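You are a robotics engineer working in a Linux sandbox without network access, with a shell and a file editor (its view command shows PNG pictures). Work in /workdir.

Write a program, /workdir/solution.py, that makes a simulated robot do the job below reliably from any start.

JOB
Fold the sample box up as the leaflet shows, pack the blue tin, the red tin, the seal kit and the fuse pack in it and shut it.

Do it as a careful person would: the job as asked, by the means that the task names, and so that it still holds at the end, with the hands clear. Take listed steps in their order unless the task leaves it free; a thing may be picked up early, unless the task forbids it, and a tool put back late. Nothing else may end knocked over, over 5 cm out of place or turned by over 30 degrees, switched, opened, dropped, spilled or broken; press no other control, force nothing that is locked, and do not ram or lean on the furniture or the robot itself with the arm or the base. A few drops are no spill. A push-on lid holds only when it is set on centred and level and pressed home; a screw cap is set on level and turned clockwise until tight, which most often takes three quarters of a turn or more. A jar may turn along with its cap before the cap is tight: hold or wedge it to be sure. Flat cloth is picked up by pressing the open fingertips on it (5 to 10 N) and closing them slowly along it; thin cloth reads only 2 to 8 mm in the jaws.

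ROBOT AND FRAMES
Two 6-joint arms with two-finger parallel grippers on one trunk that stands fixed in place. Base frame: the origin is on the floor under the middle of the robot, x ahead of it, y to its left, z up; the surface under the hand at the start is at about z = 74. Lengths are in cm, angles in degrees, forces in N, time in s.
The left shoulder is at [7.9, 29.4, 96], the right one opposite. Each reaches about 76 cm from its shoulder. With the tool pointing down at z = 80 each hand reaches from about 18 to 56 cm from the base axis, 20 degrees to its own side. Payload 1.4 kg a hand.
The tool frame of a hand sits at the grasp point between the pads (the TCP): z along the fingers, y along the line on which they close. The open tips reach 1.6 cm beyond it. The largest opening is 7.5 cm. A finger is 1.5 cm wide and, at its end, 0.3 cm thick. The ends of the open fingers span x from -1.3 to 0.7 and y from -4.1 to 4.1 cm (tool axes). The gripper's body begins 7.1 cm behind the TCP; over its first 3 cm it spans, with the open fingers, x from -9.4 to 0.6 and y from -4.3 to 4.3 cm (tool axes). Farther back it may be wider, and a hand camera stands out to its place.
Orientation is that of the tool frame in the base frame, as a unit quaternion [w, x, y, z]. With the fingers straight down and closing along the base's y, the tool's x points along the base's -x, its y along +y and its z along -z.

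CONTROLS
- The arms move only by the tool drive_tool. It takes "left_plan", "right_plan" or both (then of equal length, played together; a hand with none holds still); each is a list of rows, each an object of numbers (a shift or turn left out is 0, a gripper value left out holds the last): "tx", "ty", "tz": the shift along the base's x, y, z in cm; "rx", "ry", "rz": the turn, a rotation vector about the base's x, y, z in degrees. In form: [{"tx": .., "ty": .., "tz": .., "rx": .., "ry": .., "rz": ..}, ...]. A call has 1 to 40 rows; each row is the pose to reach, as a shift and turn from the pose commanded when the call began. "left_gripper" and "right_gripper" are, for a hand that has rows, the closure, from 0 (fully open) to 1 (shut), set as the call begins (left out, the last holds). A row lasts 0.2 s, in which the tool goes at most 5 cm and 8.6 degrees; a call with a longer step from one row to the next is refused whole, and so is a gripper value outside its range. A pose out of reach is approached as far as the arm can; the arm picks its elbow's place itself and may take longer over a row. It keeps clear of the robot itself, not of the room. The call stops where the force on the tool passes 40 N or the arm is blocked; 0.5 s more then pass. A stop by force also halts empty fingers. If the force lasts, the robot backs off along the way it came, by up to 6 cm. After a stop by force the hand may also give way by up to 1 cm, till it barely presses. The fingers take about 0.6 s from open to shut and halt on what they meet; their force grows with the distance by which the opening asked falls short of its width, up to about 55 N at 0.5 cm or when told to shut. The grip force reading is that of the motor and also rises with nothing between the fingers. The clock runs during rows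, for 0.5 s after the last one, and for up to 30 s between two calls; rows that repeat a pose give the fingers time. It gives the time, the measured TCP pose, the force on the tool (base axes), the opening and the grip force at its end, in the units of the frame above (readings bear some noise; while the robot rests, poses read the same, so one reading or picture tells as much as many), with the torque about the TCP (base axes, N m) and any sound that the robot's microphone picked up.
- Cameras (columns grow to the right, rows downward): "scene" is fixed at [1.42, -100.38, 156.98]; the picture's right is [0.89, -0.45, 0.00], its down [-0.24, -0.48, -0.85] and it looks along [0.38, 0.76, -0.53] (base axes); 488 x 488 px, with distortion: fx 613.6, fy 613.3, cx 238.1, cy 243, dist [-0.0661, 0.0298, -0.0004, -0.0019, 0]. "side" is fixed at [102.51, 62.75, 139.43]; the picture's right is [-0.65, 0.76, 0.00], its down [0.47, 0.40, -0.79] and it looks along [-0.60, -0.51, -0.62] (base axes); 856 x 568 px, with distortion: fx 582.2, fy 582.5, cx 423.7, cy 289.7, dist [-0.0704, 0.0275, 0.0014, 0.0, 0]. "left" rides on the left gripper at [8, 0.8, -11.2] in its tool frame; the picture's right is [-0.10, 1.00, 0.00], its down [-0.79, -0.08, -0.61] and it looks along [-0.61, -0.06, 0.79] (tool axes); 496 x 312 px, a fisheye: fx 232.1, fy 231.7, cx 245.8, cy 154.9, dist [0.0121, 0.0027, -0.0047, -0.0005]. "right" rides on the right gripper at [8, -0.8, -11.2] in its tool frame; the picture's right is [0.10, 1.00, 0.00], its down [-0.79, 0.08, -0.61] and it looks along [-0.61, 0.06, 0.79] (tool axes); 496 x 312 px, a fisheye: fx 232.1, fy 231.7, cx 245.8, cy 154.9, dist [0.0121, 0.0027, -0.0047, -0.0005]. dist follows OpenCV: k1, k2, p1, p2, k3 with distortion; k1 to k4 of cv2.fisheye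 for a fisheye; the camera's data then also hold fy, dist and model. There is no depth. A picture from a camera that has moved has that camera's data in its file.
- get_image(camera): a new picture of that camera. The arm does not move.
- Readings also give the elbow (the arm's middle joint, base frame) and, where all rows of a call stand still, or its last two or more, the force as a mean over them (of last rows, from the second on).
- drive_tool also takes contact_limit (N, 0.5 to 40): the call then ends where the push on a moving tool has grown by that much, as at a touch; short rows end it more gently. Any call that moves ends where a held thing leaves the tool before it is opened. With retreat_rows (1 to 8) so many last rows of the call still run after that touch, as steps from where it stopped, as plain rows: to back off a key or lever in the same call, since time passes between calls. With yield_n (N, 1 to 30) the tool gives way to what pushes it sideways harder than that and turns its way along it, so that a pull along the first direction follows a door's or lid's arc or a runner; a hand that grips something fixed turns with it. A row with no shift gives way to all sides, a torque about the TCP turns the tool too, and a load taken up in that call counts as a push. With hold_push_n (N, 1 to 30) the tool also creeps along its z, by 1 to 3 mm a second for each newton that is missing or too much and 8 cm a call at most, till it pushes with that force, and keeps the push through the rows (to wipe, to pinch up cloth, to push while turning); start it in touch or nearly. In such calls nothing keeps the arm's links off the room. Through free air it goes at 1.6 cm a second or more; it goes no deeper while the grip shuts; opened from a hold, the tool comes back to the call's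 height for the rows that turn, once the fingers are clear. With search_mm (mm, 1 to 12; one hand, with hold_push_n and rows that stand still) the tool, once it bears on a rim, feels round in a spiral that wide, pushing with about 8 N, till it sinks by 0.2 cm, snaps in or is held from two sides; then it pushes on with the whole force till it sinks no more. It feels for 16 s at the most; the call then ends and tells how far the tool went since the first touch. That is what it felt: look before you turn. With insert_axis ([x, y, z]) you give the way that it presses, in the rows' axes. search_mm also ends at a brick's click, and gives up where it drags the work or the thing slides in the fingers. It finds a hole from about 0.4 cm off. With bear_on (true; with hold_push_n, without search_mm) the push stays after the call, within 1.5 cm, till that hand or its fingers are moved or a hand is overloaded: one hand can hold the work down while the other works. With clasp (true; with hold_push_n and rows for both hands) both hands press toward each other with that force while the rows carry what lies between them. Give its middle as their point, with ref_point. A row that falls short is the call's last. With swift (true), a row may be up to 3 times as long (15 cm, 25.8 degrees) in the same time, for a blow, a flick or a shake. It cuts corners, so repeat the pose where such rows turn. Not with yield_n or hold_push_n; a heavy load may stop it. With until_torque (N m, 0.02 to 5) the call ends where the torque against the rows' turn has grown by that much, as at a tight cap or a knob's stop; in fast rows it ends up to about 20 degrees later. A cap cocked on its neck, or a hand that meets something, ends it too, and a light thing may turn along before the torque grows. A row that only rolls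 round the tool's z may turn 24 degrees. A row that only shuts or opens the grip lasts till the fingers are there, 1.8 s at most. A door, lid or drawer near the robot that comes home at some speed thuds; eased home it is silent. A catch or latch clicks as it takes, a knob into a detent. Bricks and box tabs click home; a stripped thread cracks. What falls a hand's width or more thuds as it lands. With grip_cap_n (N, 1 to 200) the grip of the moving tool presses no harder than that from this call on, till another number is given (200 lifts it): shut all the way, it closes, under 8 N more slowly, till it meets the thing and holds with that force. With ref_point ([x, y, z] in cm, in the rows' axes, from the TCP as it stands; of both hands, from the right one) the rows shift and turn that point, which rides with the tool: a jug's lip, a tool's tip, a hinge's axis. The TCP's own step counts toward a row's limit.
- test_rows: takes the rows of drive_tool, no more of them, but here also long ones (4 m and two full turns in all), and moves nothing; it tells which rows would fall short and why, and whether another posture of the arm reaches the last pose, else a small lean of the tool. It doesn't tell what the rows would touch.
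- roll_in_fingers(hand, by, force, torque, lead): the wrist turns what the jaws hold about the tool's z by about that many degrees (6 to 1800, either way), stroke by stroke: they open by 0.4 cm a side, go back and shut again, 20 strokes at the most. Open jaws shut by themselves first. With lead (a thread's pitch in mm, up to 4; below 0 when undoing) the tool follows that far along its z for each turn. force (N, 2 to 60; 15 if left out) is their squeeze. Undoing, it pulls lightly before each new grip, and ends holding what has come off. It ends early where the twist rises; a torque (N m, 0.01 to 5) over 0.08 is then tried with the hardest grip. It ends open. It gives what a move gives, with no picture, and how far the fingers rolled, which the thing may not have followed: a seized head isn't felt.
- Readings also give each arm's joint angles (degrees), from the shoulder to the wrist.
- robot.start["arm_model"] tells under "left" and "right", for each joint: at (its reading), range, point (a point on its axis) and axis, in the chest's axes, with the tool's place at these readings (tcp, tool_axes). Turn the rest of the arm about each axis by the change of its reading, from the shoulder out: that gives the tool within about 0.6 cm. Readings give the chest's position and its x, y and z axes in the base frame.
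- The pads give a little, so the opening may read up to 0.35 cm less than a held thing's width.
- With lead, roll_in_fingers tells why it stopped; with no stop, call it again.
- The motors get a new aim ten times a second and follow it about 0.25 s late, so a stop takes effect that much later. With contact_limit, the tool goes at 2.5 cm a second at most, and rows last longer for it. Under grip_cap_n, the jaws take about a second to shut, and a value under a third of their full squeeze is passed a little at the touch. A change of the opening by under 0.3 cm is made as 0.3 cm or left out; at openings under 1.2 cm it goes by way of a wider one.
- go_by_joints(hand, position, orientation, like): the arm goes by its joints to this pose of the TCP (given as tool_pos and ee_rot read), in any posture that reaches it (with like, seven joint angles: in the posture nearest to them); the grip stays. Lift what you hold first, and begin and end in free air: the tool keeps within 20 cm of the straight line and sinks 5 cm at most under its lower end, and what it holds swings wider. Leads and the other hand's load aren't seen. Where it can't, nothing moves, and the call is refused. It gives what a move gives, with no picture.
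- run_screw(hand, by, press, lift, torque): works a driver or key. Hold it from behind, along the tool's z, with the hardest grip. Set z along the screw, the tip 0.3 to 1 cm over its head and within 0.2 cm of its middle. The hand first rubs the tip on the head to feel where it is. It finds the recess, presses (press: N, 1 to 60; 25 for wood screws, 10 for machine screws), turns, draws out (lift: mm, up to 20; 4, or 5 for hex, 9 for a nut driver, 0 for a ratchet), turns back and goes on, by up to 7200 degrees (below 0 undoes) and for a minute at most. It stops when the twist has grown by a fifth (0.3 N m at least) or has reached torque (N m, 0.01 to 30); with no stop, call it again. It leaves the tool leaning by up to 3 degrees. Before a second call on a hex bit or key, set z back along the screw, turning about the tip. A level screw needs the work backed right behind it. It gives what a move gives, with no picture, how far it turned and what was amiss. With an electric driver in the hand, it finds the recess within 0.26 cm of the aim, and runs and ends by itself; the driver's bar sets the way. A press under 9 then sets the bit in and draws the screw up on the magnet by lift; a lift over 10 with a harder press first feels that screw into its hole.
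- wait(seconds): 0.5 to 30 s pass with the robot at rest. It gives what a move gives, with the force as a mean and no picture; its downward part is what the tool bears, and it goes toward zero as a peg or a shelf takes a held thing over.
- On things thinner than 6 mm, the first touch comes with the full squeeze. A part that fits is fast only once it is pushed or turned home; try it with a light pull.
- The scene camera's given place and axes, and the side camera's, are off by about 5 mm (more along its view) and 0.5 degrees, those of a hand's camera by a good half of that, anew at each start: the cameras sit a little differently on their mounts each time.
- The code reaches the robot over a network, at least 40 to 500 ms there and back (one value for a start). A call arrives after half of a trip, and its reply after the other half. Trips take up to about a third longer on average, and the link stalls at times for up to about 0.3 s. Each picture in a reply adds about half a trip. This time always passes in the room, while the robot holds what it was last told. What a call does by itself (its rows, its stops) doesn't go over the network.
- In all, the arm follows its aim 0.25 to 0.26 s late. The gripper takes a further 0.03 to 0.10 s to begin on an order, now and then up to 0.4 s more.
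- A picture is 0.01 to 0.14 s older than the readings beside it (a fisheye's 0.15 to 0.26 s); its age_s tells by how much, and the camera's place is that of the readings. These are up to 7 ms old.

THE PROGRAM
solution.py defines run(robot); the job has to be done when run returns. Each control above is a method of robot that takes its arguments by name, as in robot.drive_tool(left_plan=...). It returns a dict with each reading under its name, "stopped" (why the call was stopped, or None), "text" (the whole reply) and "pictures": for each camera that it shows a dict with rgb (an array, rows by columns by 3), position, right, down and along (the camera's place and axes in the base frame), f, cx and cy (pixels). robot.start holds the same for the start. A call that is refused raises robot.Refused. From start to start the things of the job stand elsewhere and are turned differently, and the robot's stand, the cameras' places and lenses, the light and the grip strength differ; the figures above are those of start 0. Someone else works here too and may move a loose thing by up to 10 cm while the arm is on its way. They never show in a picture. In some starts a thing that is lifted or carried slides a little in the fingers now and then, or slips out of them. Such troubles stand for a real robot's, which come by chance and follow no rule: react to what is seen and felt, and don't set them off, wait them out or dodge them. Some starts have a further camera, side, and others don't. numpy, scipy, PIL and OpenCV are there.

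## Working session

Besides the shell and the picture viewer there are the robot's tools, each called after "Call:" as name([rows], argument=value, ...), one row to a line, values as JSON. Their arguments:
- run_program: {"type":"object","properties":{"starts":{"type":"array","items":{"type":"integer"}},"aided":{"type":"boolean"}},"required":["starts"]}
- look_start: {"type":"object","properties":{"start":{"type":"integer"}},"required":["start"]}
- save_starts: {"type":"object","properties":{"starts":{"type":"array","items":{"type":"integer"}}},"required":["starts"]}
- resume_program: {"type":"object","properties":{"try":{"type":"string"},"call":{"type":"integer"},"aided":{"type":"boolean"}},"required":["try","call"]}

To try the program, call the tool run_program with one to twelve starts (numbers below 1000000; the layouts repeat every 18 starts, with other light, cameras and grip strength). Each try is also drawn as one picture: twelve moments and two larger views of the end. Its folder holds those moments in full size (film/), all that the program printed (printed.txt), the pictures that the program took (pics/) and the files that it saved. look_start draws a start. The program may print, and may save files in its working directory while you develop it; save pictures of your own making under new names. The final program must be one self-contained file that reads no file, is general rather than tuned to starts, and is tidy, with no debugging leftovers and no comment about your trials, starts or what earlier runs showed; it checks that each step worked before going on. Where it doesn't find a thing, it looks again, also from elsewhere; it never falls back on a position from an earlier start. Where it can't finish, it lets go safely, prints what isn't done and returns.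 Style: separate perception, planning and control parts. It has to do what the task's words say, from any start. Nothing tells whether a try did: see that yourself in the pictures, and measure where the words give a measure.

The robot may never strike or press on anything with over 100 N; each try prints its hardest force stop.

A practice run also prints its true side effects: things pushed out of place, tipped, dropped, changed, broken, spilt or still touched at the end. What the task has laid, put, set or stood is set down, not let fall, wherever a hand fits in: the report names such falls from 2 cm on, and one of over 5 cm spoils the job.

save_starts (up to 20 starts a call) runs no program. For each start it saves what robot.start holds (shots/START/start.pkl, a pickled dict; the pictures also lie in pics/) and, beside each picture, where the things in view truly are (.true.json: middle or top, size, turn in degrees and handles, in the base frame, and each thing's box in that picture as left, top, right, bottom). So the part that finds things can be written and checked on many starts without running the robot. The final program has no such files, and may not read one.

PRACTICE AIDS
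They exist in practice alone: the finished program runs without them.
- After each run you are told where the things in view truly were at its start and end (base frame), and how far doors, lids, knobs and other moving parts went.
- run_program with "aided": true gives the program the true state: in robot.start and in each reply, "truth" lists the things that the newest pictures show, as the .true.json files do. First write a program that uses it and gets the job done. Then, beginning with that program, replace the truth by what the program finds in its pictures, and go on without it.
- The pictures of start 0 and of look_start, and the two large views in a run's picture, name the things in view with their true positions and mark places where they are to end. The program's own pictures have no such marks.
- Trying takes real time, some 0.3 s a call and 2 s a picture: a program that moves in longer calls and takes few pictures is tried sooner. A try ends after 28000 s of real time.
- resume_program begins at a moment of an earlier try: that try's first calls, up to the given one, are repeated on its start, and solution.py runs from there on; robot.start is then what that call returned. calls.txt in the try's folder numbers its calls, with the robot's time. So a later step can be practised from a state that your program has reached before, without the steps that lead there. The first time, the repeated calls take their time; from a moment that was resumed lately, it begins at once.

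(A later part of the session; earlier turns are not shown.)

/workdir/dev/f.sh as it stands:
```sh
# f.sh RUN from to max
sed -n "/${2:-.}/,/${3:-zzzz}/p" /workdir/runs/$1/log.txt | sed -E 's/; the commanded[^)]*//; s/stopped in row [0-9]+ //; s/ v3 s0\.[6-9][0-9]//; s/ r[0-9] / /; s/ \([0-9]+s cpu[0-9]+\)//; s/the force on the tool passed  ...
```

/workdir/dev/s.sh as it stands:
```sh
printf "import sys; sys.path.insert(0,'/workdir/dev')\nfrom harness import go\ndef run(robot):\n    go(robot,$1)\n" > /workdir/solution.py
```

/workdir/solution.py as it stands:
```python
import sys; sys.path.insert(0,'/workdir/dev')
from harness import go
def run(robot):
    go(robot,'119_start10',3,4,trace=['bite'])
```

```bash
cd /workdir; sh dev/f.sh 127_start10 . zzz 200 120 | grep -v "g7.[45]" | head -70
```

```text
 look 108 e(0.2,0.3,1) at(40.9,-3.6,-1) ns 0/0
 111 r [-11.3 -5.1 0.4] d[0 0.2 0.2] F[1 -1 -14] g6.62 
 112 r [-11.3 -5.1 0.4] d[0.1 0.1 0.2] F[3 -2 -25] g6.45 
 113 r [-11.3 -5.3 0.8] d[-0.2 -0.1 0.2] F[6 1 -25] g6.40 ns 12
 114 r [-11.3 -5.5 1.1] d[-0.2 -0.3 0.1] F[4 0 -26] g6.18 ns 20
 115 r [-11.2 -5.7 1.4] d[-0.4 -0.4 0.1] F[8 0 -25] g6.09 ns 29
 116 r [-11.4 -5.6 1.7] d[-0.4 -0.5 0.1] F[1 -1 -24] g5.48 ns 13
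 117 r [-11.4 -5.6 1.7] d[-0.4 -0.5 0.1] F[1 -1 -24] g5.48 ns 13
 look 123 e(0.3,0.2,1) at(41.0,-3.6,-1) ns 13/13
 126 r [-11.4 -4.9 0.4] d[0.1 0.1 0.2] F[4 1 -25] g5.98 ns 13
 127 r [-11.5 -4.9 0.4] d[0.1 0.1 0.2] F[3 0 -24] g5.83 ns 13
 128 r [-11.4 -5.2 0.9] d[-0.5 -0.2 0.1] F[5 1 -24] g5.61 ns 29
 129 r [-11.6 -5.5 1.4] d[-0.8 -0.5 0.2] F[6 2 -26] g5.26 ns 41
 130 r [-11.7 -5.8 1.8] d[-1.2 -0.7 0.2] F[6 0 -24] g4.88 ns 52
 131 r [-11.9 -6 2.2] d[-1.6 -0.9 0.4] F[9 3 -24] g4.51 ns 60
 132 r [-11.9 -6 2.2] d[-1.5 -0.9 0.4] F[10 3 -24] g4.51 ns 60
 look 138 e(0.1,0.4,1) at(41.4,-3.5,-1) ns 28/31
 141 r [-10.6 -5.5 1 ] d[-0.3 -0.2 0.2] F[5 2 -26] g6.53 ns 40
 142 r [-10.5 -5.7 1.5] d[-0.8 -0.5 0.2] F[5 1 -25] g6.03 ns 57
 143 r [-10.9 -5.8 1.9] d[-1.2 -0.7 0.3] F[6 4 -21] g5.08 ns 67
 144 r [-11.2 -6.1 2.3] d[-1.8 -0.8 0.6] F[2 -2 -24] g4.58 ns 76
 145 r [-11.2 -6.1 2.3] d[-1.8 -0.8 0.6] F[5 0 -24] g4.58 ns 76
 look 151 e(-0.1,0.5,1) at(42.1,-3.4,0) ns 38/41
 154 r [-9.9 -5.7 0.9] d[-0.3 -0.3 0.1] F[5 0 -25] g6.42 ns 55
 155 r [-9.5 -6 1.4] d[-0.6 -0.6 0.1] F[7 1 -24] g5.50 ns 76
 156 r [-9.2 -6.2 1.6] d[-0.8 -0.7 0.2] F[10 4 -25] g4.49 ns 96
 157 r [-8.7 -6.3 1.7] d[-1 -0.8 0.2] F[8 3 -24] g3.26 ns 118
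 158 r [-8.5 -6.3 1.5] d[-1.2 -0.9 0.4] F[2 0 -26] g2.35 ns 127
 159 r [-8.3 -6.3 1.3] d[-1.1 -0.9 0.3] F[0 0 -26] g1.89 ns 136
 160 r [-8.3 -6.3 1.3] d[-1.2 -0.9 0.4] F[0 -1 -26] g1.54 ns 141
 161 r [-8.3 -6.3 1.3] d[-1.2 -0.8 0.5] F[1 -1 -26] g1.39 ns 142
 162 r [-8.3 -6.3 1.2] d[-1.2 -0.8 0.4] F[2 0 -26] g1.39 ns 145
 look 168 e(-0.0,0.5,1) at(42.1,-3.4,0) ns 83/84 nfe -4/-4 nbe -3/-4
 171 r [-7.2 -5.5 0.9] d[-0.3 -0.1 0.1] F[6 -1 -24] g6.38 ns 90
 172 r [-7.1 -5.8 1.3] d[-0.4 -0.3 0 ] F[5 1 -24] g6.01 ns 101
 173 r [-6.9 -5.9 1.7] d[-0.6 -0.5 0.1] F[6 2 -24] g5.61 ns 111
 174 r [-6.7 -6 2.1] d[-0.9 -0.6 0.2] F[8 1 -25] g5.19 ns 119
 175 r [-6.6 -6.1 1.9] d[-1 -0.6 0.3] F[1 -1 -27] g4.38 ns 128
 176 r [-6.4 -6.1 1.7] d[-1 -0.6 0.3] F[1 0 -27] g3.96 ns 135
 177 r [-6.3 -6.1 1.5] d[-1.1 -0.6 0.3] F[4 1 -28] g3.56 ns 142
 178 r [-6.2 -6.1 1.4] d[-1.2 -0.6 0.4] F[6 2 -26] g3.10 ns 147
 179 r [-6.2 -6.1 1.4] d[-1.2 -0.6 0.3] F[4 0 -27] g3.08 ns 148
 look 185 e(0.1,0.4,1) at(42.1,-3.4,0) ns 87/87 nfe -14/-13 nbe -12/-12
== ck4 n185 t267 raise the near side (42.1,-3.4,0) ns 87 nfe -13 nbe -12
 look 197 v1 s0.83 e(0.1,0.2,1) at(35.4,-3.7,-3)
 look 204 e(0.2,0.3,1) at(35.4,-3.7,-3) fs -0/0
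 207 r [10.7 -5.4 0 ] d[-0 0.1 -0.2] F[-3 0 -22] g6.60 ns 87
 208 r [10.8 -5.3 -0 ] d[0 0.2 -0.2] F[-4 -1 -23] g6.58 ns 87
 209 r [10.9 -5.3 0.4] d[0.3 0.2 -0.1] F[-6 -1 -23] g6.40 fs 8 ns 87
 210 r [10.9 -5.2 0.7] d[0.4 0.3 -0.1] F[-6 -2 -24] g6.36 fs 13 ns 87
 211 r [10.9 -5.2 0.9] d[0.4 0.3 -0 ] F[-8 -1 -22] g6.31 fs 19 ns 87
 212 r [10.9 -5.1 1.2] d[0.5 0.4 0.1] F[-6 -1 -22] g6.27 fs 24 ns 87
 213 r [10.9 -5.1 1.2] d[0.4 0.4 0 ] F[-7 -1 -22] g6.27 fs 24 ns 87
 look 220 e(0.3,0.6,1) at(35.4,-3.7,-3) fs 8/8
 223 r [10.8 -5.2 0.2] d[0.1 0.5 0 ] F[-2 3 -24] g6.56 fs 8 ns 87
 224 r [10.8 -5.2 0.2] d[0.1 0.5 0 ] F[-1 3 -24] g6.56 fs 8 ns 87
 225 r [10.6 -5.2 0.6] d[0.2 0.5 -0.1] F[-5 0 -24] g6.49 fs 19 ns 87
 226 r [10.6 -5.1 1 ] d[0.3 0.6 -0 ] F[-4 0 -25] g6.25 fs 28 ns 87
 227 r [10.5 -5 1.4] d[0.4 0.8 0.1] F[-4 1 -24] g5.94 fs 36 ns 87
 228 r [10.6 -4.9 1.6] d[0.5 0.8 0.1] F[-5 1 -23] g5.54 fs 43 ns 87
 229 r [10.6 -4.9 1.6] d[0.5 0.8 0.1] F[-4 1 -24] g5.54 fs 43 ns 87
 look 235 e(0.3,0.6,0) at(35.1,-3.6,-4) fs 18/20
 238 r [10.9 -5.6 0.2] d[0.1 0 0.1] F[-3 0 -23] g6.67 fs 20 ns 87
 239 r [10.6 -5.8 0.2] d[-0 0 0.1] F[-4 0 -24] g6.25 fs 20 ns 87
 240 r [10.5 -5.6 0.8] d[0.3 0.2 0.1] F[-3 3 -24] g6.07 fs 34 ns 87
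 241 r [10.3 -5.6 1.1] d[0.3 0.2 0 ] F[-5 0 -24] g5.81 fs 44 ns 87
 242 r [10.4 -5.3 1.5] d[0.4 0.3 0.1] F[-5 2 -23] g5.37 fs 54 ns 87
 243 r [10.2 -5.2 1.8] d[0.5 0.5 0.2] F[-5 0 -24] g4.93 fs 63 ns 87
 244 r [10.2 -5.2 1.8] d[0.5 0.5 0.2] F[-4 0 -24] g4.93 fs 63 ns 87
 look 250 e(0.4,0.4,1) at(34.8,-3.4,-4) fs 31/33
```

```bash
cd /workdir; sh dev/s.sh "retry=3"; sed -n 120,160p dev/harness.py
```

```text
        if not first<=i<=last: continue
        t0=time.time(); c0=time.process_time()
        try:
            if not retry: fn(place,*args)
            elif not job.attempt(place,step,retry): raise Trouble('gave up')
        except Exception as e:
            log('FAIL',i,name,'n',SPY.n,repr(e),state(place)); log(''.join(traceback.format_tb(e.__traceback__)[-3:])[-700:] if not isinstance(e,Trouble) else [f'{f.name}:{f.lineno}' for f in traceback.extract_tb(e.__traceback__)[1:]])
            for c in list(place.fixed)+['left','right']: SPY.get_image(camera=c)
            print('FAIL',name); return place
        pickle.dump((place,SPY.n,SPY.truth),open(f'ck{i+1}.pkl','wb'))
        log(f'== ck{i+1} n{SPY.n} t{SPY.t:.0f} ({time.time()-t0:.0f}s cpu{time.process_time()-c0:.0f}) {name}',state(place))
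        if name=='find the things': log('  ',[thing_err(n,t) for n,t in place.things.items()],'edge',place.edge)
    return place
```

Call:
run_program(starts=[30,31,32,33,34,35], aided=true)

```text
start 30: the program ran to its end; ended at 1153 s after 614 calls; force stops 0; side effects: none; picture: runs/128_start30/film.png
truly, at the start (base frame, cm): sample box middle [45.6, -13.4, 74.1], turned 23.0 degrees; blue tin middle [73.0, -28.5, 74.9], turned 109.0 degrees; sample box inside top [45.5, -13.3, 74.3], turned 23.0 degrees; red tin middle [39.8, -39.2, 74.9], turned -60.0 degrees; seal kit middle [51.8, 20.1, 74.9], turned -116.0 degrees; fuse pack middle [53.0, 39.3, 74.9], turned 139.0 degrees; sample box left side middle [34.4, -18.1, 74.1], turned to 0.0 degrees (shut 90.0, open 0.0); sample box left front ear middle [39.0, -29.0, 74.1], turned to -0.0 degrees (shut 90.0, open 0.0); sample box left back ear middle [30.0, -7.5, 74.1], turned to 0.0 degrees (shut 90.0, open 0.0); sample box front wall middle [50.1, -24.1, 74.1], turned to -0.0 degrees (shut 90.0, open 0.0); sample box wall top middle [51.2, -26.7, 74.1], turned to -0.0 degrees (shut 90.0, open 0.0); sample box inner wall middle [52.3, -29.2, 74.1], turned to 0.0 degrees (shut 90.0, open 0.0); sample box back wall middle [41.1, -2.7, 74.1], turned to -0.0 degrees (shut 90.0, open 0.0); sample box left lid wing middle [26.4, 3.5, 74.1], turned to 0.0 degrees (shut 90.0, open 0.0); sample box right side middle [56.8, -8.7, 74.1], turned to 0.0 degrees (shut 90.0, open 0.0); sample box right front ear middle [61.3, -19.5, 74.1], turned to -0.0 degrees (shut 90.0, open 0.0)
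truly, at the end (base frame, cm): sample box middle [38.2, -5.1, 74.1], turned 4.0 degrees; blue tin middle [73.0, -28.5, 74.9], turned 109.0 degrees; sample box inside top [38.2, -5.0, 74.3], turned 4.0 degrees; red tin middle [39.8, -39.2, 74.9], turned -60.0 degrees; seal kit middle [41.4, 43.8, 74.9], turned -83.0 degrees; fuse pack middle [53.0, 39.3, 74.9], turned 139.0 degrees; sample box lid flap middle [36.5, 20.9, 90.2], turned to 56.6 degrees (shut 90.0, open 0.0); sample box lid middle [36.9, 14.7, 82.5], turned to 9.0 degrees (shut 90.0, open 0.0); sample box left lid wing middle [27.7, 13.1, 84.1], turned to 88.0 degrees (shut 90.0, open 0.0); sample box wall top middle [38.7, -14.0, 79.1], turned to 81.2 degrees (shut 90.0, open 0.0); sample box front wall middle [38.8, -14.3, 76.6], turned to 89.5 degrees (shut 90.0, open 0.0); sample box inner wall middle [38.7, -13.6, 76.7], turned to 97.8 degrees (shut 90.0, open 0.0); sample box right lid wing middle [46.1, 14.2, 84.1], turned to 91.0 degrees (shut 90.0, open 0.0); sample box left side middle [28.5, -5.7, 76.6], turned to 89.9 degrees (shut 90.0, open 0.0); sample box back wall middle [37.5, 6.1, 75.5], turned to 32.2 degrees (shut 90.0, open 0.0); sample box left back ear middle [30.7, 3.5, 76.6], turned to 85.4 degrees (shut 90.0, open 0.0)
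truly, parts that move: sample box left side turns from 90 (shut) to 0 (open) degrees: 0 at the start, 0 to 152 on the way, 89.9 at the end; sample box left front ear turns from 90 (shut) to 0 (open) degrees: -0 at the start, -49.5 to 160.7 on the way, 89.6 at the end; sample box left back ear turns from 90 (shut) to 0 (open) degrees: 0 at the start, -49.4 to 161 on the way, 85.4 at the end; sample box front wall turns from 90 (shut) to 0 (open) degrees: -0 at the start, -1.7 to 90.6 on the way, 89.5 at the end; sample box wall top turns from 90 (shut) to 0 (open) degrees: -0 at the start, -0.1 to 98.6 on the way, 81.2 at the end; sample box inner wall turns from 90 (shut) to 0 (open) degrees: 0 at the start, 0 to 109.6 on the way, 97.8 at the end; sample box back wall turns from 90 (shut) to 0 (open) degrees: -0 at the start, -1.8 to 90.5 on the way, 32.2 at the end; sample box left lid wing turns from 90 (shut) to 0 (open) degrees: 0 at the start, 0 to 151.3 on the way, 88 at the end
find the box: the right hand does not see the flat box well
bend the flap: a move was cut short (out of reach)
bend the flap: the left hand finds no free way
bend the flap: the left hand finds no free way
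FAIL bend the flap

start 31: the program ran to its end; ended at 1260 s after 691 calls; force stops 0; side effects: none; picture: runs/128_start31/film.png
truly, at the start (base frame, cm): sample box middle [35.5, -8.9, 74.1], turned 19.0 degrees; blue tin middle [61.9, -35.6, 74.9], turned 8.0 degrees; sample box inside top [35.5, -8.7, 74.3], turned 19.0 degrees; red tin middle [31.3, -37.2, 74.9], turned -173.0 degrees; seal kit middle [32.2, 37.8, 74.9], turned -4.0 degrees; fuse pack middle [43.1, 34.1, 74.9], turned 106.0 degrees; sample box wall top middle [40.2, -22.5, 74.1], turned to -0.0 degrees (shut 90.0, open 0.0); sample box front wall middle [39.3, -19.9, 74.1], turned to -0.0 degrees (shut 90.0, open 0.0); sample box inner wall middle [41.1, -25.1, 74.1], turned to 0.0 degrees (shut 90.0, open 0.0); sample box left front ear middle [27.9, -24.0, 74.1], turned to -0.0 degrees (shut 90.0, open 0.0); sample box right front ear middle [50.8, -16.0, 74.1], turned to -0.0 degrees (shut 90.0, open 0.0); sample box left side middle [24.1, -12.9, 74.1], turned to 0.0 degrees (shut 90.0, open 0.0); sample box right side middle [47.0, -4.9, 74.1], turned to 0.0 degrees (shut 90.0, open 0.0); sample box back wall middle [31.7, 2.1, 74.1], turned to -0.0 degrees (shut 90.0, open 0.0); sample box left back ear middle [20.3, -1.9, 74.1], turned to 0.0 degrees (shut 90.0, open 0.0); sample box lid flap middle [24.6, 22.6, 74.1], turned to 0.0 degrees (shut 90.0, open 0.0)
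truly, at the end (base frame, cm): sample box middle [39.5, -5.7, 74.1], turned 2.0 degrees; blue tin middle [43.9, -9.6, 75.2], turned -155.0 degrees; sample box inside top [39.4, -5.5, 74.3], turned 2.0 degrees; red tin middle [35.5, -9.8, 75.2], turned -23.0 degrees; seal kit middle [43.9, -1.2, 75.2], turned -88.0 degrees; fuse pack middle [35.2, -0.6, 75.2], turned -88.0 degrees; sample box wall top middle [39.8, -14.5, 79.1], turned to 81.1 degrees (shut 90.0, open 0.0); sample box front wall middle [39.8, -14.8, 76.6], turned to 89.5 degrees (shut 90.0, open 0.0); sample box inner wall middle [39.8, -14.1, 76.7], turned to 97.9 degrees (shut 90.0, open 0.0); sample box lid flap middle [39.8, -13.7, 76.4], turned to 85.1 degrees (shut 90.0, open 0.0); sample box left side middle [29.8, -6.1, 76.6], turned to 89.6 degrees (shut 90.0, open 0.0); sample box left lid wing middle [30.2, -5.6, 76.8], turned to 87.9 degrees (shut 90.0, open 0.0); sample box lid middle [39.4, -5.0, 78.7], turned to 94.6 degrees (shut 90.0, open 0.0); sample box back wall middle [39.1, 3.6, 76.6], turned to 87.6 degrees (shut 90.0, open 0.0); sample box left back ear middle [32.2, 2.9, 76.6], turned to 89.6 degrees (shut 90.0, open 0.0); sample box right back ear middle [46.0, 3.5, 76.6], turned to 89.7 degrees (shut 90.0, open 0.0)
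truly, parts that move: sample box wall top turns from 90 (shut) to 0 (open) degrees: -0 at the start, -0.1 to 98.3 on the way, 81.1 at the end; sample box front wall turns from 90 (shut) to 0 (open) degrees: -0 at the start, -2.5 to 90.6 on the way, 89.5 at the end; sample box inner wall turns from 90 (shut) to 0 (open) degrees: 0 at the start, 0 to 109.5 on the way, 97.9 at the end; sample box left front ear turns from 90 (shut) to 0 (open) degrees: -0 at the start, -34.9 to 160.1 on the way, 89.6 at the end; sample box right front ear turns from 90 (shut) to 0 (open) degrees: -0 at the start, -36 to 158.6 on the way, 89.6 at the end; sample box left side turns from 90 (shut) to 0 (open) degrees: 0 at the start, 0 to 148.4 on the way, 89.6 at the end; sample box right side turns from 90 (shut) to 0 (open) degrees: 0 at the start, 0 to 148.6 on the way, 89.6 at the end; sample box back wall turns from 90 (shut) to 0 (open) degrees: -0 at the start, -2 to 90.5 on the way, 87.6 at the end

start 32: the program ran to its end; ended at 989 s after 640 calls; force stops 0; side effects: none; picture: runs/128_start32/film.png
truly, at the start (base frame, cm): sample box middle [33.7, -14.0, 74.1], turned 28.0 degrees; blue tin middle [31.3, -45.6, 74.9], turned 106.0 degrees; sample box inside top [33.6, -13.8, 74.3], turned 28.0 degrees; red tin middle [51.8, -43.9, 74.9], turned -51.0 degrees; seal kit middle [47.9, 15.3, 74.9], turned 115.0 degrees; fuse pack middle [52.2, 35.7, 74.9], turned -70.0 degrees; sample box lid middle [23.2, 6.2, 74.1], turned to 0.0 degrees (shut 90.0, open 0.0); sample box back wall middle [28.3, -3.6, 74.1], turned to -0.0 degrees (shut 90.0, open 0.0); sample box front wall middle [39.0, -24.3, 74.1], turned to -0.0 degrees (shut 90.0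, open 0.0); sample box left front ear middle [28.4, -30.0, 74.1], turned to -0.0 degrees (shut 90.0, open 0.0); sample box wall top middle [40.3, -26.7, 74.1], turned to -0.0 degrees (shut 90.0, open 0.0); sample box left side middle [22.9, -19.6, 74.1], turned to 0.0 degrees (shut 90.0, open 0.0); sample box right lid wing middle [32.9, 11.6, 74.1], turned to 0.0 degrees (shut 90.0, open 0.0); sample box right back ear middle [39.0, 1.9, 74.1], turned to 0.0 degrees (shut 90.0, open 0.0); sample box inner wall middle [41.6, -29.2, 74.1], turned to 0.0 degrees (shut 90.0, open 0.0); sample box left lid wing middle [13.1, 1.3, 74.1], turned to 0.0 degrees (shut 90.0, open 0.0)
truly, at the end (base frame, cm): sample box middle [37.8, -5.7, 74.1], turned 2.0 degrees; blue tin middle [42.4, -9.3, 75.2], turned -42.0 degrees; sample box inside top [37.8, -5.6, 74.3], turned 2.0 degrees; red tin middle [33.9, -9.6, 75.2], turned 162.0 degrees; seal kit middle [42.2, -1.6, 75.2], turned 93.0 degrees; fuse pack middle [33.3, -1.5, 75.2], turned 93.0 degrees; sample box wall top middle [38.1, -14.6, 79.1], turned to 80.5 degrees (shut 90.0, open 0.0); sample box front wall middle [38.1, -14.9, 76.6], turned to 89.5 degrees (shut 90.0, open 0.0); sample box inner wall middle [38.1, -14.2, 76.8], turned to 98.6 degrees (shut 90.0, open 0.0); sample box lid flap middle [38.0, -13.7, 76.4], turned to 85.1 degrees (shut 90.0, open 0.0); sample box left side middle [28.1, -6.1, 76.6], turned to 89.6 degrees (shut 90.0, open 0.0); sample box left lid wing middle [28.5, -5.6, 76.8], turned to 87.9 degrees (shut 90.0, open 0.0); sample box lid middle [37.7, -5.0, 78.7], turned to 94.6 degrees (shut 90.0, open 0.0); sample box back wall middle [37.4, 3.5, 76.6], turned to 87.6 degrees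 (shut 90.0, open 0.0); sample box right side middle [47.4, -5.4, 76.6], turned to 89.6 degrees (shut 90.0, open 0.0); sample box right lid wing middle [46.9, -5.0, 76.8], turned to 90.4 degrees (shut 90.0, open 0.0)
truly, parts that move: sample box lid turns from 90 (shut) to 0 (open) degrees: 0 at the start, -1 to 94.6 on the way, 94.6 at the end; sample box back wall turns from 90 (shut) to 0 (open) degrees: -0 at the start, -1.1 to 90.5 on the way, 87.6 at the end; sample box front wall turns from 90 (shut) to 0 (open) degrees: -0 at the start, -1.6 to 90.7 on the way, 89.5 at the end; sample box left front ear turns from 90 (shut) to 0 (open) degrees: -0 at the start, -39.8 to 160.9 on the way, 89.6 at the end; sample box wall top turns from 90 (shut) to 0 (open) degrees: -0 at the start, -0.2 to 98.3 on the way, 80.5 at the end; sample box left side turns from 90 (shut) to 0 (open) degrees: 0 at the start, 0 to 149.5 on the way, 89.6 at the end; sample box right lid wing turns from 90 (shut) to 0 (open) degrees: 0 at the start, 0 to 157.7 on the way, 90.4 at the end; sample box right back ear turns from 90 (shut) to 0 (open) degrees: 0 at the start, -39.4 to 157.6 on the way, 89.4 at the end

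start 33: the program ran to its end; ended at 1036 s after 658 calls; force stops 0; side effects: none; picture: runs/128_start33/film.png
truly, at the start (base frame, cm): sample box middle [42.4, 0.6, 74.1], turned -5.0 degrees; blue tin middle [68.7, -15.9, 74.9], turned 107.0 degrees; sample box inside top [42.4, 0.8, 74.3], turned -5.0 degrees; red tin middle [44.1, -25.5, 74.9], turned -96.0 degrees; seal kit middle [46.3, 52.8, 74.9], turned -21.0 degrees; fuse pack middle [30.4, 45.5, 74.9], turned -162.0 degrees; sample box left lid wing middle [33.2, 24.5, 74.1], turned to 0.0 degrees (shut 90.0, open 0.0); sample box left back ear middle [31.3, 13.2, 74.1], turned to 0.0 degrees (shut 90.0, open 0.0); sample box lid middle [44.2, 23.3, 74.1], turned to 0.0 degrees (shut 90.0, open 0.0); sample box back wall middle [43.3, 12.2, 74.1], turned to -0.0 degrees (shut 90.0, open 0.0); sample box lid flap middle [45.1, 33.9, 74.1], turned to 0.0 degrees (shut 90.0, open 0.0); sample box left side middle [30.3, 1.6, 74.1], turned to 0.0 degrees (shut 90.0, open 0.0); sample box right lid wing middle [55.3, 22.7, 74.1], turned to 0.0 degrees (shut 90.0, open 0.0); sample box right back ear middle [55.4, 11.2, 74.1], turned to 0.0 degrees (shut 90.0, open 0.0); sample box inner wall middle [41.0, -16.4, 74.1], turned to 0.0 degrees (shut 90.0, open 0.0); sample box wall top middle [41.2, -13.7, 74.1], turned to -0.0 degrees (shut 90.0, open 0.0)
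truly, at the end (base frame, cm): sample box middle [36.6, -6.1, 74.1], turned 2.0 degrees; sample box inside top [36.6, -6.0, 74.3], turned 2.0 degrees; red tin middle [32.6, -10.2, 75.2], turned 86.0 degrees; seal kit middle [41.1, -1.6, 75.2], turned -87.0 degrees; fuse pack middle [32.3, -1.4, 75.2], turned 93.0 degrees; sample box wall top middle [37.0, -15.0, 79.1], turned to 83.4 degrees (shut 90.0, open 0.0); sample box front wall middle [37.0, -15.3, 76.6], turned to 89.5 degrees (shut 90.0, open 0.0); sample box inner wall middle [37.0, -14.6, 76.7], turned to 95.7 degrees (shut 90.0, open 0.0); sample box lid flap middle [37.0, -14.1, 76.4], turned to 85.1 degrees (shut 90.0, open 0.0); sample box left side middle [27.0, -6.5, 76.6], turned to 89.6 degrees (shut 90.0, open 0.0); sample box lid middle [36.6, -5.4, 78.7], turned to 94.6 degrees (shut 90.0, open 0.0); sample box left lid wing middle [27.4, -6.1, 76.8], turned to 87.9 degrees (shut 90.0, open 0.0); sample box right side middle [46.3, -5.7, 76.6], turned to 89.6 degrees (shut 90.0, open 0.0); sample box right lid wing middle [45.8, -5.3, 76.8], turned to 89.2 degrees (shut 90.0, open 0.0); sample box back wall middle [36.2, 3.1, 76.6], turned to 87.6 degrees (shut 90.0, open 0.0); sample box left back ear middle [29.3, 2.4, 76.6], turned to 89.6 degrees (shut 90.0, open 0.0)
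truly, parts that move: sample box left lid wing turns from 90 (shut) to 0 (open) degrees: 0 at the start, 0 to 151.1 on the way, 87.9 at the end; sample box left back ear turns from 90 (shut) to 0 (open) degrees: 0 at the start, -27.9 to 159.5 on the way, 89.6 at the end; sample box lid turns from 90 (shut) to 0 (open) degrees: 0 at the start, -13.8 to 94.6 on the way, 94.6 at the end; sample box back wall turns from 90 (shut) to 0 (open) degrees: -0 at the start, -8.2 to 90.5 on the way, 87.6 at the end; sample box lid flap turns from 90 (shut) to 0 (open) degrees: 0 at the start, -24.4 to 113.9 on the way, 85.1 at the end; sample box left side turns from 90 (shut) to 0 (open) degrees: 0 at the start, 0 to 146.5 on the way, 89.6 at the end; sample box right lid wing turns from 90 (shut) to 0 (open) degrees: 0 at the start, 0 to 156.5 on the way, 89.2 at the end; sample box right back ear turns from 90 (shut) to 0 (open) degrees: 0 at the start, -36.3 to 159 on the way, 89.6 at the end

start 34: the program ran to its end; ended at 644 s after 470 calls; force stops 0; side effects: none; picture: runs/128_start34/film.png
truly, at the start (base frame, cm): sample box middle [41.0, -14.6, 74.1], turned 1.0 degrees; blue tin middle [43.6, -42.5, 74.9], turned 35.0 degrees; sample box inside top [41.0, -14.4, 74.3], turned 1.0 degrees; red tin middle [46.3, -52.4, 74.9], turned -19.0 degrees; seal kit middle [61.9, 33.5, 74.9], turned -126.0 degrees; fuse pack middle [29.4, 23.5, 74.9], turned 168.0 degrees; sample box left front ear middle [29.0, -26.4, 74.1], turned to -0.0 degrees (shut 90.0, open 0.0); sample box left lid wing middle [29.6, 8.4, 74.1], turned to 0.0 degrees (shut 90.0, open 0.0); sample box lid middle [40.7, 8.2, 74.1], turned to 0.0 degrees (shut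 90.0, open 0.0); sample box front wall middle [41.1, -26.2, 74.1], turned to -0.0 degrees (shut 90.0, open 0.0); sample box wall top middle [41.1, -29.0, 74.1], turned to -0.0 degrees (shut 90.0, open 0.0); sample box left back ear middle [28.7, -3.1, 74.1], turned to 0.0 degrees (shut 90.0, open 0.0); sample box left side middle [28.8, -14.7, 74.1], turned to 0.0 degrees (shut 90.0, open 0.0); sample box lid flap middle [40.6, 18.8, 74.1], turned to 0.0 degrees (shut 90.0, open 0.0); sample box inner wall middle [41.1, -31.7, 74.1], turned to 0.0 degrees (shut 90.0, open 0.0); sample box back wall middle [40.8, -2.9, 74.1], turned to -0.0 degrees (shut 90.0, open 0.0)
truly, at the end (base frame, cm): sample box middle [36.6, 0.3, 74.2], turned -2.0 degrees; blue tin middle [43.6, -42.5, 74.9], turned 35.0 degrees; sample box inside top [36.6, 0.5, 74.3], turned -2.0 degrees; red tin middle [46.3, -52.4, 74.9], turned -19.0 degrees; seal kit middle [61.9, 33.5, 74.9], turned -126.0 degrees; fuse pack middle [30.3, 41.1, 74.9], turned -147.0 degrees; sample box lid flap middle [37.9, 33.6, 74.2], turned to 0.1 degrees (shut 90.0, open 0.0); sample box lid middle [37.5, 23.0, 74.1], turned to 0.0 degrees (shut 90.0, open 0.0); sample box left lid wing middle [26.4, 23.8, 74.2], turned to 0.1 degrees (shut 90.0, open 0.0); sample box inner wall middle [36.0, -12.8, 80.7], turned to 15.7 degrees (shut 90.0, open 0.0); sample box right lid wing middle [48.6, 22.9, 74.2], turned to 0.1 degrees (shut 90.0, open 0.0); sample box wall top middle [36.1, -12.4, 78.0], turned to 22.1 degrees (shut 90.0, open 0.0); sample box back wall middle [37.0, 11.9, 74.2], turned to -0.0 degrees (shut 90.0, open 0.0); sample box left back ear middle [29.8, 9.8, 76.8], turned to 82.2 degrees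 (shut 90.0, open 0.0); sample box front wall middle [36.1, -10.6, 75.9], turned to 45.7 degrees (shut 90.0, open 0.0); sample box left front ear middle [29.2, -8.6, 76.9], turned to 83.0 degrees (shut 90.0, open 0.0)
truly, parts that move: sample box left front ear turns from 90 (shut) to 0 (open) degrees: -0 at the start, -40.7 to 160.6 on the way, 83 at the end; sample box left lid wing turns from 90 (shut) to 0 (open) degrees: 0 at the start, 0 to 0.1 on the way, 0.1 at the end; sample box lid turns from 90 (shut) to 0 (open) degrees: 0 at the start, -0.1 to 1.1 on the way, 0 at the end; sample box front wall turns from 90 (shut) to 0 (open) degrees: -0 at the start, -2.4 to 90.7 on the way, 45.7 at the end; sample box wall top turns from 90 (shut) to 0 (open) degrees: -0 at the start, -0.1 to 98.5 on the way, 22.1 at the end; sample box left back ear turns from 90 (shut) to 0 (open) degrees: 0 at the start, -40.7 to 160.6 on the way, 82.2 at the end; sample box left side turns from 90 (shut) to 0 (open) degrees: 0 at the start, 0 to 149.8 on the way, 84.7 at the end; sample box lid flap turns from 90 (shut) to 0 (open) degrees: 0 at the start, 0 to 0.1 on the way, 0.1 at the end
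roll the front wall over: the inner wall does not lie against the front wall
roll the front wall over: the inner wall does not lie against the front wall
roll the front wall over: the inner wall does not lie against the front wall
FAIL roll the front wall over

start 35: the program ran to its end; ended at 1083 s after 686 calls; force stops 1, the hardest at 40 N; side effects: none; picture: runs/128_start35/film.png
truly, at the start (base frame, cm): sample box middle [37.8, 4.7, 74.1], turned -17.0 degrees; blue tin middle [31.9, -29.3, 74.9], turned -54.0 degrees; sample box inside top [37.9, 4.9, 74.3], turned -17.0 degrees; red tin middle [45.4, -19.9, 74.9], turned -76.0 degrees; seal kit middle [47.6, 48.2, 74.9], turned -134.0 degrees; fuse pack middle [31.5, 47.6, 74.9], turned -176.0 degrees; sample box wall top middle [33.6, -9.1, 74.1], turned to -0.0 degrees (shut 90.0, open 0.0); sample box front wall middle [34.4, -6.4, 74.1], turned to -0.0 degrees (shut 90.0, open 0.0); sample box inner wall middle [32.8, -11.7, 74.1], turned to 0.0 degrees (shut 90.0, open 0.0); sample box left front ear middle [22.8, -3.0, 74.1], turned to -0.0 degrees (shut 90.0, open 0.0); sample box right front ear middle [46.0, -10.1, 74.1], turned to -0.0 degrees (shut 90.0, open 0.0); sample box left back ear middle [29.6, 19.3, 74.1], turned to 0.0 degrees (shut 90.0, open 0.0); sample box left side middle [26.2, 8.2, 74.1], turned to 0.0 degrees (shut 90.0, open 0.0); sample box left lid wing middle [33.9, 30.0, 74.1], turned to 0.0 degrees (shut 90.0, open 0.0); sample box right side middle [49.4, 1.1, 74.1], turned to 0.0 degrees (shut 90.0, open 0.0); sample box back wall middle [41.2, 15.8, 74.1], turned to -0.0 degrees (shut 90.0, open 0.0)
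truly, at the end (base frame, cm): sample box middle [38.8, -5.5, 74.1], turned 3.0 degrees; blue tin middle [43.1, -9.1, 75.2], turned 143.0 degrees; red tin middle [34.7, -9.5, 75.2], turned 107.0 degrees; sample box wall top middle [39.2, -14.3, 79.1], turned to 80.3 degrees (shut 90.0, open 0.0); sample box front wall middle [39.2, -14.6, 76.6], turned to 89.5 degrees (shut 90.0, open 0.0); sample box inner wall middle [39.2, -13.9, 76.8], turned to 98.8 degrees (shut 90.0, open 0.0); sample box lid flap middle [39.2, -13.5, 76.4], turned to 85.1 degrees (shut 90.0, open 0.0); sample box left side middle [29.1, -5.9, 76.6], turned to 89.6 degrees (shut 90.0, open 0.0); sample box left lid wing middle [29.5, -5.5, 76.8], turned to 87.9 degrees (shut 90.0, open 0.0); sample box lid middle [38.7, -4.8, 78.7], turned to 94.6 degrees (shut 90.0, open 0.0); sample box left back ear middle [31.4, 3.0, 76.6], turned to 89.6 degrees (shut 90.0, open 0.0); sample box back wall middle [38.3, 3.8, 76.6], turned to 87.6 degrees (shut 90.0, open 0.0); sample box right side middle [48.4, -5.0, 76.6], turned to 89.6 degrees (shut 90.0, open 0.0); sample box right lid wing middle [48.0, -4.5, 76.8], turned to 88.8 degrees (shut 90.0, open 0.0)
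truly, parts that move: sample box wall top turns from 90 (shut) to 0 (open) degrees: -0 at the start, -0.1 to 98.3 on the way, 80.3 at the end; sample box front wall turns from 90 (shut) to 0 (open) degrees: -0 at the start, -0.9 to 90.6 on the way, 89.5 at the end; sample box inner wall turns from 90 (shut) to 0 (open) degrees: 0 at the start, 0 to 109.9 on the way, 98.8 at the end; sample box left front ear turns from 90 (shut) to 0 (open) degrees: -0 at the start, -31.1 to 160.5 on the way, 89.6 at the end; sample box right front ear turns from 90 (shut) to 0 (open) degrees: -0 at the start, -45.6 to 157.4 on the way, 89.6 at the end; sample box left back ear turns from 90 (shut) to 0 (open) degrees: 0 at the start, -31.1 to 159.6 on the way, 89.6 at the end; sample box left side turns from 90 (shut) to 0 (open) degrees: 0 at the start, 0 to 147.5 on the way, 89.6 at the end; sample box left lid wing turns from 90 (shut) to 0 (open) degrees: 0 at the start, -0.7 to 152 on the way, 87.9 at the end
```

```bash
cd /workdir; sh dev/f.sh 128_start30 '== ck12' zzz 40 200; echo; sh dev/f.sh 128_start30 . '== ck3' 20 250
```

```text
== ck12 n518 t978 bend the far wing (42.0,-7.7,22) f90 t82 i99 back 39 lid 7 flap -7 fs 89 ffe 90 fbe 85 fw 91 ns 90 nfe 90 nbe 86
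 look 528 e(0.2,0.4,1) at(41.9,-7.2,22) back 36/39 nw 8/0
 533 l [-6.3 23.4 10.5] d[1.1 0.4 0.4] F[3 -2 -2] g0.30 back 39 lid 9 flap -24 fw 91 nw 151
 look 543 e(0.3,-0.0,1) at(42.1,-7.2,22) back 33/36 nw 96/88
== ck13 n543 t1035 bend the near wing (42.1,-7.2,22) f90 t82 i99 back 36 lid 8 flap -10 fs 89 ffe 90 fbe 85 fw 91 ns 90 nfe 90 nbe 86 nw 88
 look 551 e(0.6,-0.1,0) at(38.8,-4.9,4) back 33/36 flap -12/-10
 555 l [1.1 27.6 11.9] d[0.6 -0.1 -0 ] F[1 -1 0] g0.21 back 36 lid 9 flap 100 fw 91 nw 88
 TEXT 559 1071.5 ['left SHORT: row 2 (row 2: joint 4 at its end (1 is at the shoulder); short by 1.8 cm and 1.0 degrees)']
 anchor 560 left 1.2s [0.1 0 0 ] 
PRINT 560 bend the flap:  (out of reach) (38.8,-4.9,4) f90 t82 i99 back 36 lid 9 flap 57 fs 89 ffe 90 fbe 85 fw 91 ns 90 nfe 90 nbe 86 nw 88
 right r [-2.2 -8.9 2.1] d[0.3 -0 0.1] F[-1 0 -12] g0.87 x 39
 look 569 e(0.4,0.9,1) at(38.8,-4.9,4) back 31/33 flap 101/57
 look 572 v1 s0.72 e(0.1,0.2,0) at(38.8,-4.9,4)
 TEST left hand would fall short: row 9, 10, 11, 12, 13, 14, 15, 16, 17, 18, 19, 20, 21, 22, 23, 24, 25, 26, 27, 28, 29, 30, 31 (row 9: joint 4 at its end (1 is at the shoulder); short by 0.7 cm and 2
 TEST left hand would fall short: row 12, 13, 14, 15, 16, 17, 18, 19, 20, 21, 22, 23, 24, 25, 26, 27, 28, 29, 30, 31, 32, 33, 34 (row 12: joint 4 at its end (1 is at the shoulder); short by 0.4 cm and
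 TEST left hand would fall short: row 9, 10, 11, 12, 13, 14, 15, 16, 17, 18, 19, 20, 21, 22, 23, 24, 25, 26, 27, 28, 29, 30, 31, 32, 33, 34 (row 9: joint 4 at its end (1 is at the shoulder); short by 
 TEST left hand would fall short: row 9, 10, 11, 12, 13, 14, 15, 16, 17, 18, 19, 20, 21, 22, 23, 24, 25, 26, 27, 28, 29, 30, 31, 32 (row 9: joint 4 at its end (1 is at the shoulder); short by 0.7 cm a
 TEST left hand would fall short: row 9, 10, 11, 12, 13, 14, 15, 16, 17, 18, 19, 20, 21, 22, 23, 24, 25, 26, 27, 28, 29, 30, 31, 32, 33, 34 (row 9: joint 4 at its end (1 is at the shoulder); short by 
 TEST left hand would fall short: row 10, 11, 12, 13, 14, 15, 16, 17, 18, 19, 20, 21, 22, 23, 24, 25, 26, 27, 28, 29, 30, 31, 32, 33, 34 (row 10: joint 4 at its end (1 is at the shoulder); short by 0.
 TEST left hand would fall short: row 15, 16, 17, 18, 19, 20, 21, 22, 23, 24, 25, 26, 27, 28, 29, 30, 31, 32, 33, 34 (row 15: joint 4 at its end (1 is at the shoulder); short by 0.9 cm and 2.0 degrees
 TEST left hand would fall short: row 16, 17, 18, 19, 20, 21, 22, 23, 24, 25, 26, 27, 28, 29, 30, 31, 32, 33, 34 (row 16: joint 4 at its end (1 is at the shoulder); short by 0.9 cm and 3.0 degrees; no
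PRINT 584 bend the flap: the left hand finds no free way (38.3,-5.0,3) f90 t82 i99 back 33 lid 9 flap 57 fs 89 ffe 90 fbe 84 fw 91 ns 90 nfe 90 nbe 86 nw 88
 right r [-1.7 -9 2.2] d[0.1 -0.1 0.2] F[-4 -1 -13] g0.87 x 38
 look 591 e(0.4,1.0,0) at(38.3,-5.0,3) back 31/33 flap 63/57
 look 594 v1 s0.79 e(0.2,0.3,-0) at(38.3,-5.0,3)
 TEST left hand would fall short: row 16, 17, 18 (row 16: joint 4 at its end (1 is at the shoulder); short by 1.4 cm and 1.0 degrees; no clear posture reaches the last pose from here; it does with the
 TEST left hand would fall short: row 16, 17, 18 (row 16: joint 4 at its end (1 is at the shoulder); short by 0.7 cm and 1.0 degrees; no clear posture reaches the last pose from here; it does with the
 TEST left hand would fall short: row 16, 17, 18 (row 16: joint 4 at its end (1 is at the shoulder); short by 0.7 cm and 1.0 degrees; no clear posture reaches the last pose from here; it does with the
 TEST left hand would fall short: row 16, 17, 18 (row 16: joint 4 at its end (1 is at the shoulder); short by 0.9 cm and 0.0 degrees; no clear posture reaches the last pose from here; it does with the
 TEST left hand would fall short: row 17, 18 (row 17: joint 4 at its end (1 is at the shoulder); short by 1.3 cm and 2.0 degrees; no clear posture reaches the last pose from here; it does with the too
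 TEST left hand would fall short: row 16, 17, 18 (row 16: joint 4 at its end (1 is at the shoulder); short by 0.8 cm and 1.0 degrees; no clear posture reaches the last pose from here; it does with the
 TEST left hand would fall short: row 17, 18, 19 (row 17: joint 4 at its end (1 is at the shoulder); short by 0.6 cm and 0.0 degrees; no clear posture reaches the last pose from here; it does with the
 TEST left hand would fall short: row 18, 19 (row 18: joint 4 at its end (1 is at the shoulder); short by 1.7 cm and 1.0 degrees; no clear posture reaches the last pose from here; it does with the too
PRINT 606 bend the flap: the left hand finds no free way (38.2,-5.1,4) f90 t82 i99 back 32 lid 9 flap 57 fs 89 ffe 90 fbe 84 fw 91 ns 90 nfe 90 nbe 85 nw 88
 right r [-1.9 -9 2.1] d[-0.1 -0.3 0.1] F[0 0 -12] g0.87 x 38
FAIL 13 bend the flap n 610 Trouble('gave up') (38.2,-5.1,4) f90 t81 i98 back 32 lid 9 flap 57 fs 89 ffe 90 fbe 84 fw 91 ns 90 nfe 90 nbe 85 nw 88
[]

PRINT 26 find the box: the right hand does not see the flat box well (45.6,-13.4,23) 
 calib [[-0.5 0.4 -1.5 3.3 1.5 0.8]
 [1.7 -1 0.1 -1.4 2.8 -2.8]] [[-0.09, -0.02, 0.09, -0.01, -0.05, -0.02], [0.27, -0.08, -0.26, 0.15, 0.21, 0.12]] misfit 0.81 [3, 5]
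== ck1 n69 t116 find the box (45.6,-13.4,23) 
== ck2 n83 t135 find the things (45.6,-13.4,23) 
 ['blue tin [72.6 -29.3] e[0.4 0.8] 0', 'red tin [39.2 -40.2] e[0.6 1 ] 0', 'seal kit [52 20] e[-0.2 0.1] 1', 'fuse pack [53.5 39.3] e[-0.5 -0 ] 1'] edge 26.5
 close True seal kit [52.1 19.6] e[-0.3 0.5] 1
 pick seal kit ('left', 243, 0, 4.5)
 set seal kit [42 44] e[-0.6 -0.2] 0
== ck3 n98 t172 make room (45.6,-13.4,23) 
 look 103 v1 s0.86 e(0.6,0.4,1) at(45.6,-13.4,23)
 look 111 v1 s0.63 e(0.4,0.1,0) at(41.3,-4.6,7)
 look 130 e(0.3,0.1,1) at(40.6,-3.7,3) ns -1/0
 139 r [-11.4 -5.6 1.6] d[-0.3 -0.6 -0 ] F[6 2 -25] g6.15 ns 40
 look 145 e(0.2,-0.1,1) at(40.6,-3.7,3) ns 14/18
 154 r [-12.4 -5.6 1.8] d[-0.2 -0.6 0.1] F[4 2 -24] g4.35 ns 59
 look 160 e(0.2,-0.1,1) at(42.6,-3.2,4) ns 27/30
 167 r [-9.7 -5.5 1.5] d[-0.9 -0.7 0 ] F[9 1 -23] g3.84 ns 105
 look 174 v1 s0.78 e(0.3,0.3,1) at(42.6,-3.2,4)
 look 187 e(0.3,0.1,1) at(40.2,-3.9,1) ns 59/59
```

```bash
cd /workdir; sh dev/f.sh 128_start34 '== ck5' zzz 50 190; cat dev/r.sh
```

```text
== ck5 n271 t354 raise the far side (36.5,-3.5,-4) fs 87 ffe -14 fbe -14 ns 88 nfe -17 nbe -17
 look 283 e(1.0,0.1,-0) at(36.5,-3.5,-4) ffe -14/-14
 look 295 e(1.0,0.2,-0) at(36.5,-3.5,-4) ffe 82/82
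 look 300 e(1.0,0.2,-0) at(36.5,-3.5,-4) nfe -17/-17
 look 312 e(1.0,0.2,-0) at(36.4,-3.5,-4) nfe 82/83
== ck6 n313 t413 fold the front ears in (36.4,-3.5,-4) fs 87 ffe 82 fbe -14 ns 88 nfe 83 nbe -17
 look 323 e(1.0,-0.0,-0) at(36.4,-3.6,-4) fbe -13/-14
 look 335 e(1.1,-0.0,-0) at(36.4,-3.6,-4) fbe 84/82
 look 341 e(1.0,0.1,-0) at(36.4,-3.6,-4) nbe -22/-17
 look 353 e(1.1,0.2,-0) at(36.3,-3.5,-4) nbe 82/83
== ck7 n354 t472 fold the back ears in (36.3,-3.5,-4) f-1 fs 87 ffe 82 fbe 82 ns 89 nfe 83 nbe 83
 look 360 v1 s0.77 e(1.5,0.3,-0) at(36.3,-3.5,-4)
 look 374 e(1.5,0.1,-0) at(35.8,-3.2,-3) f49/46
== ck8 n374 t500 raise the front wall (35.8,-3.2,-3) f46 t1 i1 fs 84 ffe 82 fbe 82 ns 89 nfe 86 nbe 83
 look 378 v2 s0.75 e(1.0,-0.3,-0) at(35.8,-3.2,-3)
PRINT 395 roll the front wall over: the inner wall does not lie against the front wall (35.8,-3.1,-3) f89 t90 i73 fs 90 ffe 90 fbe 82 ns 90 nfe 90 nbe 83
 right r [-2.8 -8.4 1.5] d[0.1 0.7 0.1] F[-3 -2 -1] g2.01 x 36
 left l [-2.4 4.5 0.4] d[-0.9 0.2 0.1] F[0 0 -22] g0.06 x 36
 look 407 e(1.5,0.1,-0) at(35.8,-4.2,-3) f51/52 t62/56 i38/43
 TEXT 416 567.3 ['(right hand): LEFT
 anchor 417 right 0.8s [0 -0 -0] 
PRINT 422 roll the front wall over: the inner wall does not lie against the front wall (36.4,-3.1,-2) f86 i7 fs 86 ffe 89 fbe 81 ns 87 nfe 89 nbe 82
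 right r [-2.8 -9.5 2.7] d[0.9 0.6 1.3] F[3 2 -10] g0.28 x 36
 left l [-2.1 3.1 1 ] d[-0.1 -0.2 0.7] F[1 0 -2] g0.00 x 36
 anchor 430 left 1.0s [0.3 0 0.2] 
 look 435 e(1.6,0.3,-1) at(36.4,-1.6,-3) f50/52 t12/18 i34/24
 look 439 v1 s0.69 e(1.3,-0.0,-0) at(36.4,-1.6,-3)
PRINT 456 roll the front wall over: the inner wall does not lie against the front wall (36.4,-1.6,-3) f87 t4 i-5 fs 83 ffe 89 fbe 81 ns 85 nfe 89 nbe 82
 right r [-3.4 -9.5 2.8] d[-0.4 -0.3 1.4] F[3 0 -12] g0.34 x 36
 left l [-2.4 4.7 0.3] d[-0.7 0.6 0 ] F[1 -1 -22] g0.03 x 36
FAIL 8 roll the front wall over n 466 Trouble('gave up') (36.6,0.3,-2) f46 t22 i16 fs 83 ffe 82 fbe 81 ns 85 nfe 83 nbe 82
[]
# r.sh RUN: roll trace, last line of each source line only
sh /workdir/dev/f.sh $1 "${2:-.}" "${3:-== ck10}" 90 150 | sed -E 's/ r \[[-0-9.]+ +/ [/; s/ l \[[-0-9.]+ +/ [/; s/d\[[-0-9.]+ +/d[/; s/F\[[-0-9]+ +/F[/; s/ffe/e/; s/ nfe//'
```

```bash
cd /workdir; sh dev/s.sh "'128_start34',8,9,trace=['roll_front','sweep','click_home']"
```

```text
(no output)
```

Call:
resume_program(try="128_start34", call=374, aided=true)

```text
start 34: the program ran to its end; ended at 531 s after 25 calls; force stops 0; side effects: sample box is still touched; sample box front is still touched; sample box inner is still touched; picture: runs/129_start34/film.png
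truly, at the start (base frame, cm): sample box middle [41.0, -14.6, 74.1], turned 1.0 degrees; blue tin middle [43.6, -42.5, 74.9], turned 35.0 degrees; sample box inside top [41.0, -14.4, 74.3], turned 1.0 degrees; red tin middle [46.3, -52.4, 74.9], turned -19.0 degrees; seal kit middle [61.9, 33.5, 74.9], turned -126.0 degrees; fuse pack middle [29.4, 23.5, 74.9], turned 168.0 degrees; sample box left front ear middle [29.0, -26.4, 74.1], turned to -0.0 degrees (shut 90.0, open 0.0); sample box left lid wing middle [29.6, 8.4, 74.1], turned to 0.0 degrees (shut 90.0, open 0.0); sample box lid middle [40.7, 8.2, 74.1], turned to 0.0 degrees (shut 90.0, open 0.0); sample box front wall middle [41.1, -26.2, 74.1], turned to -0.0 degrees (shut 90.0, open 0.0); sample box wall top middle [41.1, -29.0, 74.1], turned to -0.0 degrees (shut 90.0, open 0.0); sample box left back ear middle [28.7, -3.1, 74.1], turned to 0.0 degrees (shut 90.0, open 0.0); sample box left side middle [28.8, -14.7, 74.1], turned to 0.0 degrees (shut 90.0, open 0.0); sample box lid flap middle [40.6, 18.8, 74.1], turned to 0.0 degrees (shut 90.0, open 0.0); sample box inner wall middle [41.1, -31.7, 74.1], turned to 0.0 degrees (shut 90.0, open 0.0); sample box back wall middle [40.8, -2.9, 74.1], turned to -0.0 degrees (shut 90.0, open 0.0)
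truly, at the end (base frame, cm): sample box middle [35.8, -3.1, 74.1], turned -3.0 degrees; blue tin middle [43.6, -42.5, 74.9], turned 35.0 degrees; sample box inside top [35.8, -3.0, 74.3], turned -3.0 degrees; red tin middle [46.3, -52.4, 74.9], turned -19.0 degrees; seal kit middle [61.9, 33.5, 74.9], turned -126.0 degrees; fuse pack middle [30.3, 41.1, 74.9], turned -147.0 degrees; sample box inner wall middle [35.4, -11.3, 76.9], turned to 95.2 degrees (shut 90.0, open 0.0); sample box front wall middle [35.3, -12.3, 76.6], turned to 89.0 degrees (shut 90.0, open 0.0); sample box wall top middle [35.3, -12.0, 79.1], turned to 75.2 degrees (shut 90.0, open 0.0); sample box left front ear middle [28.6, -11.6, 76.6], turned to 89.6 degrees (shut 90.0, open 0.0); sample box back wall middle [36.5, 8.5, 74.1], turned to 0.0 degrees (shut 90.0, open 0.0); sample box left back ear middle [29.5, 6.4, 76.6], turned to 82.8 degrees (shut 90.0, open 0.0); sample box right back ear middle [43.3, 5.7, 76.6], turned to 81.8 degrees (shut 90.0, open 0.0); sample box left side middle [26.2, -2.6, 76.6], turned to 90.0 degrees (shut 90.0, open 0.0); sample box right side middle [45.5, -3.7, 76.6], turned to 89.2 degrees (shut 90.0, open 0.0); sample box lid middle [37.1, 19.6, 74.1], turned to -0.0 degrees (shut 90.0, open 0.0)
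truly, parts that move: sample box left front ear turns from 90 (shut) to 0 (open) degrees: -0 at the start, -40.7 to 160.6 on the way, 89.6 at the end; sample box left lid wing turns from 90 (shut) to 0 (open) degrees: 0 at the start, 0 to 0.1 on the way, 0.1 at the end; sample box lid turns from 90 (shut) to 0 (open) degrees: 0 at the start, 0 to 1.1 on the way, -0 at the end; sample box front wall turns from 90 (shut) to 0 (open) degrees: -0 at the start, -2.4 to 90.7 on the way, 89 at the end; sample box wall top turns from 90 (shut) to 0 (open) degrees: -0 at the start, -0 to 98.6 on the way, 75.2 at the end; sample box left back ear turns from 90 (shut) to 0 (open) degrees: 0 at the start, -40.7 to 160.6 on the way, 82.8 at the end; sample box left side turns from 90 (shut) to 0 (open) degrees: 0 at the start, 0 to 149.8 on the way, 90 at the end; sample box lid flap turns from 90 (shut) to 0 (open) degrees: 0 at the start, 0 to 0 on the way, 0 at the end
FAIL roll the front wall over
```

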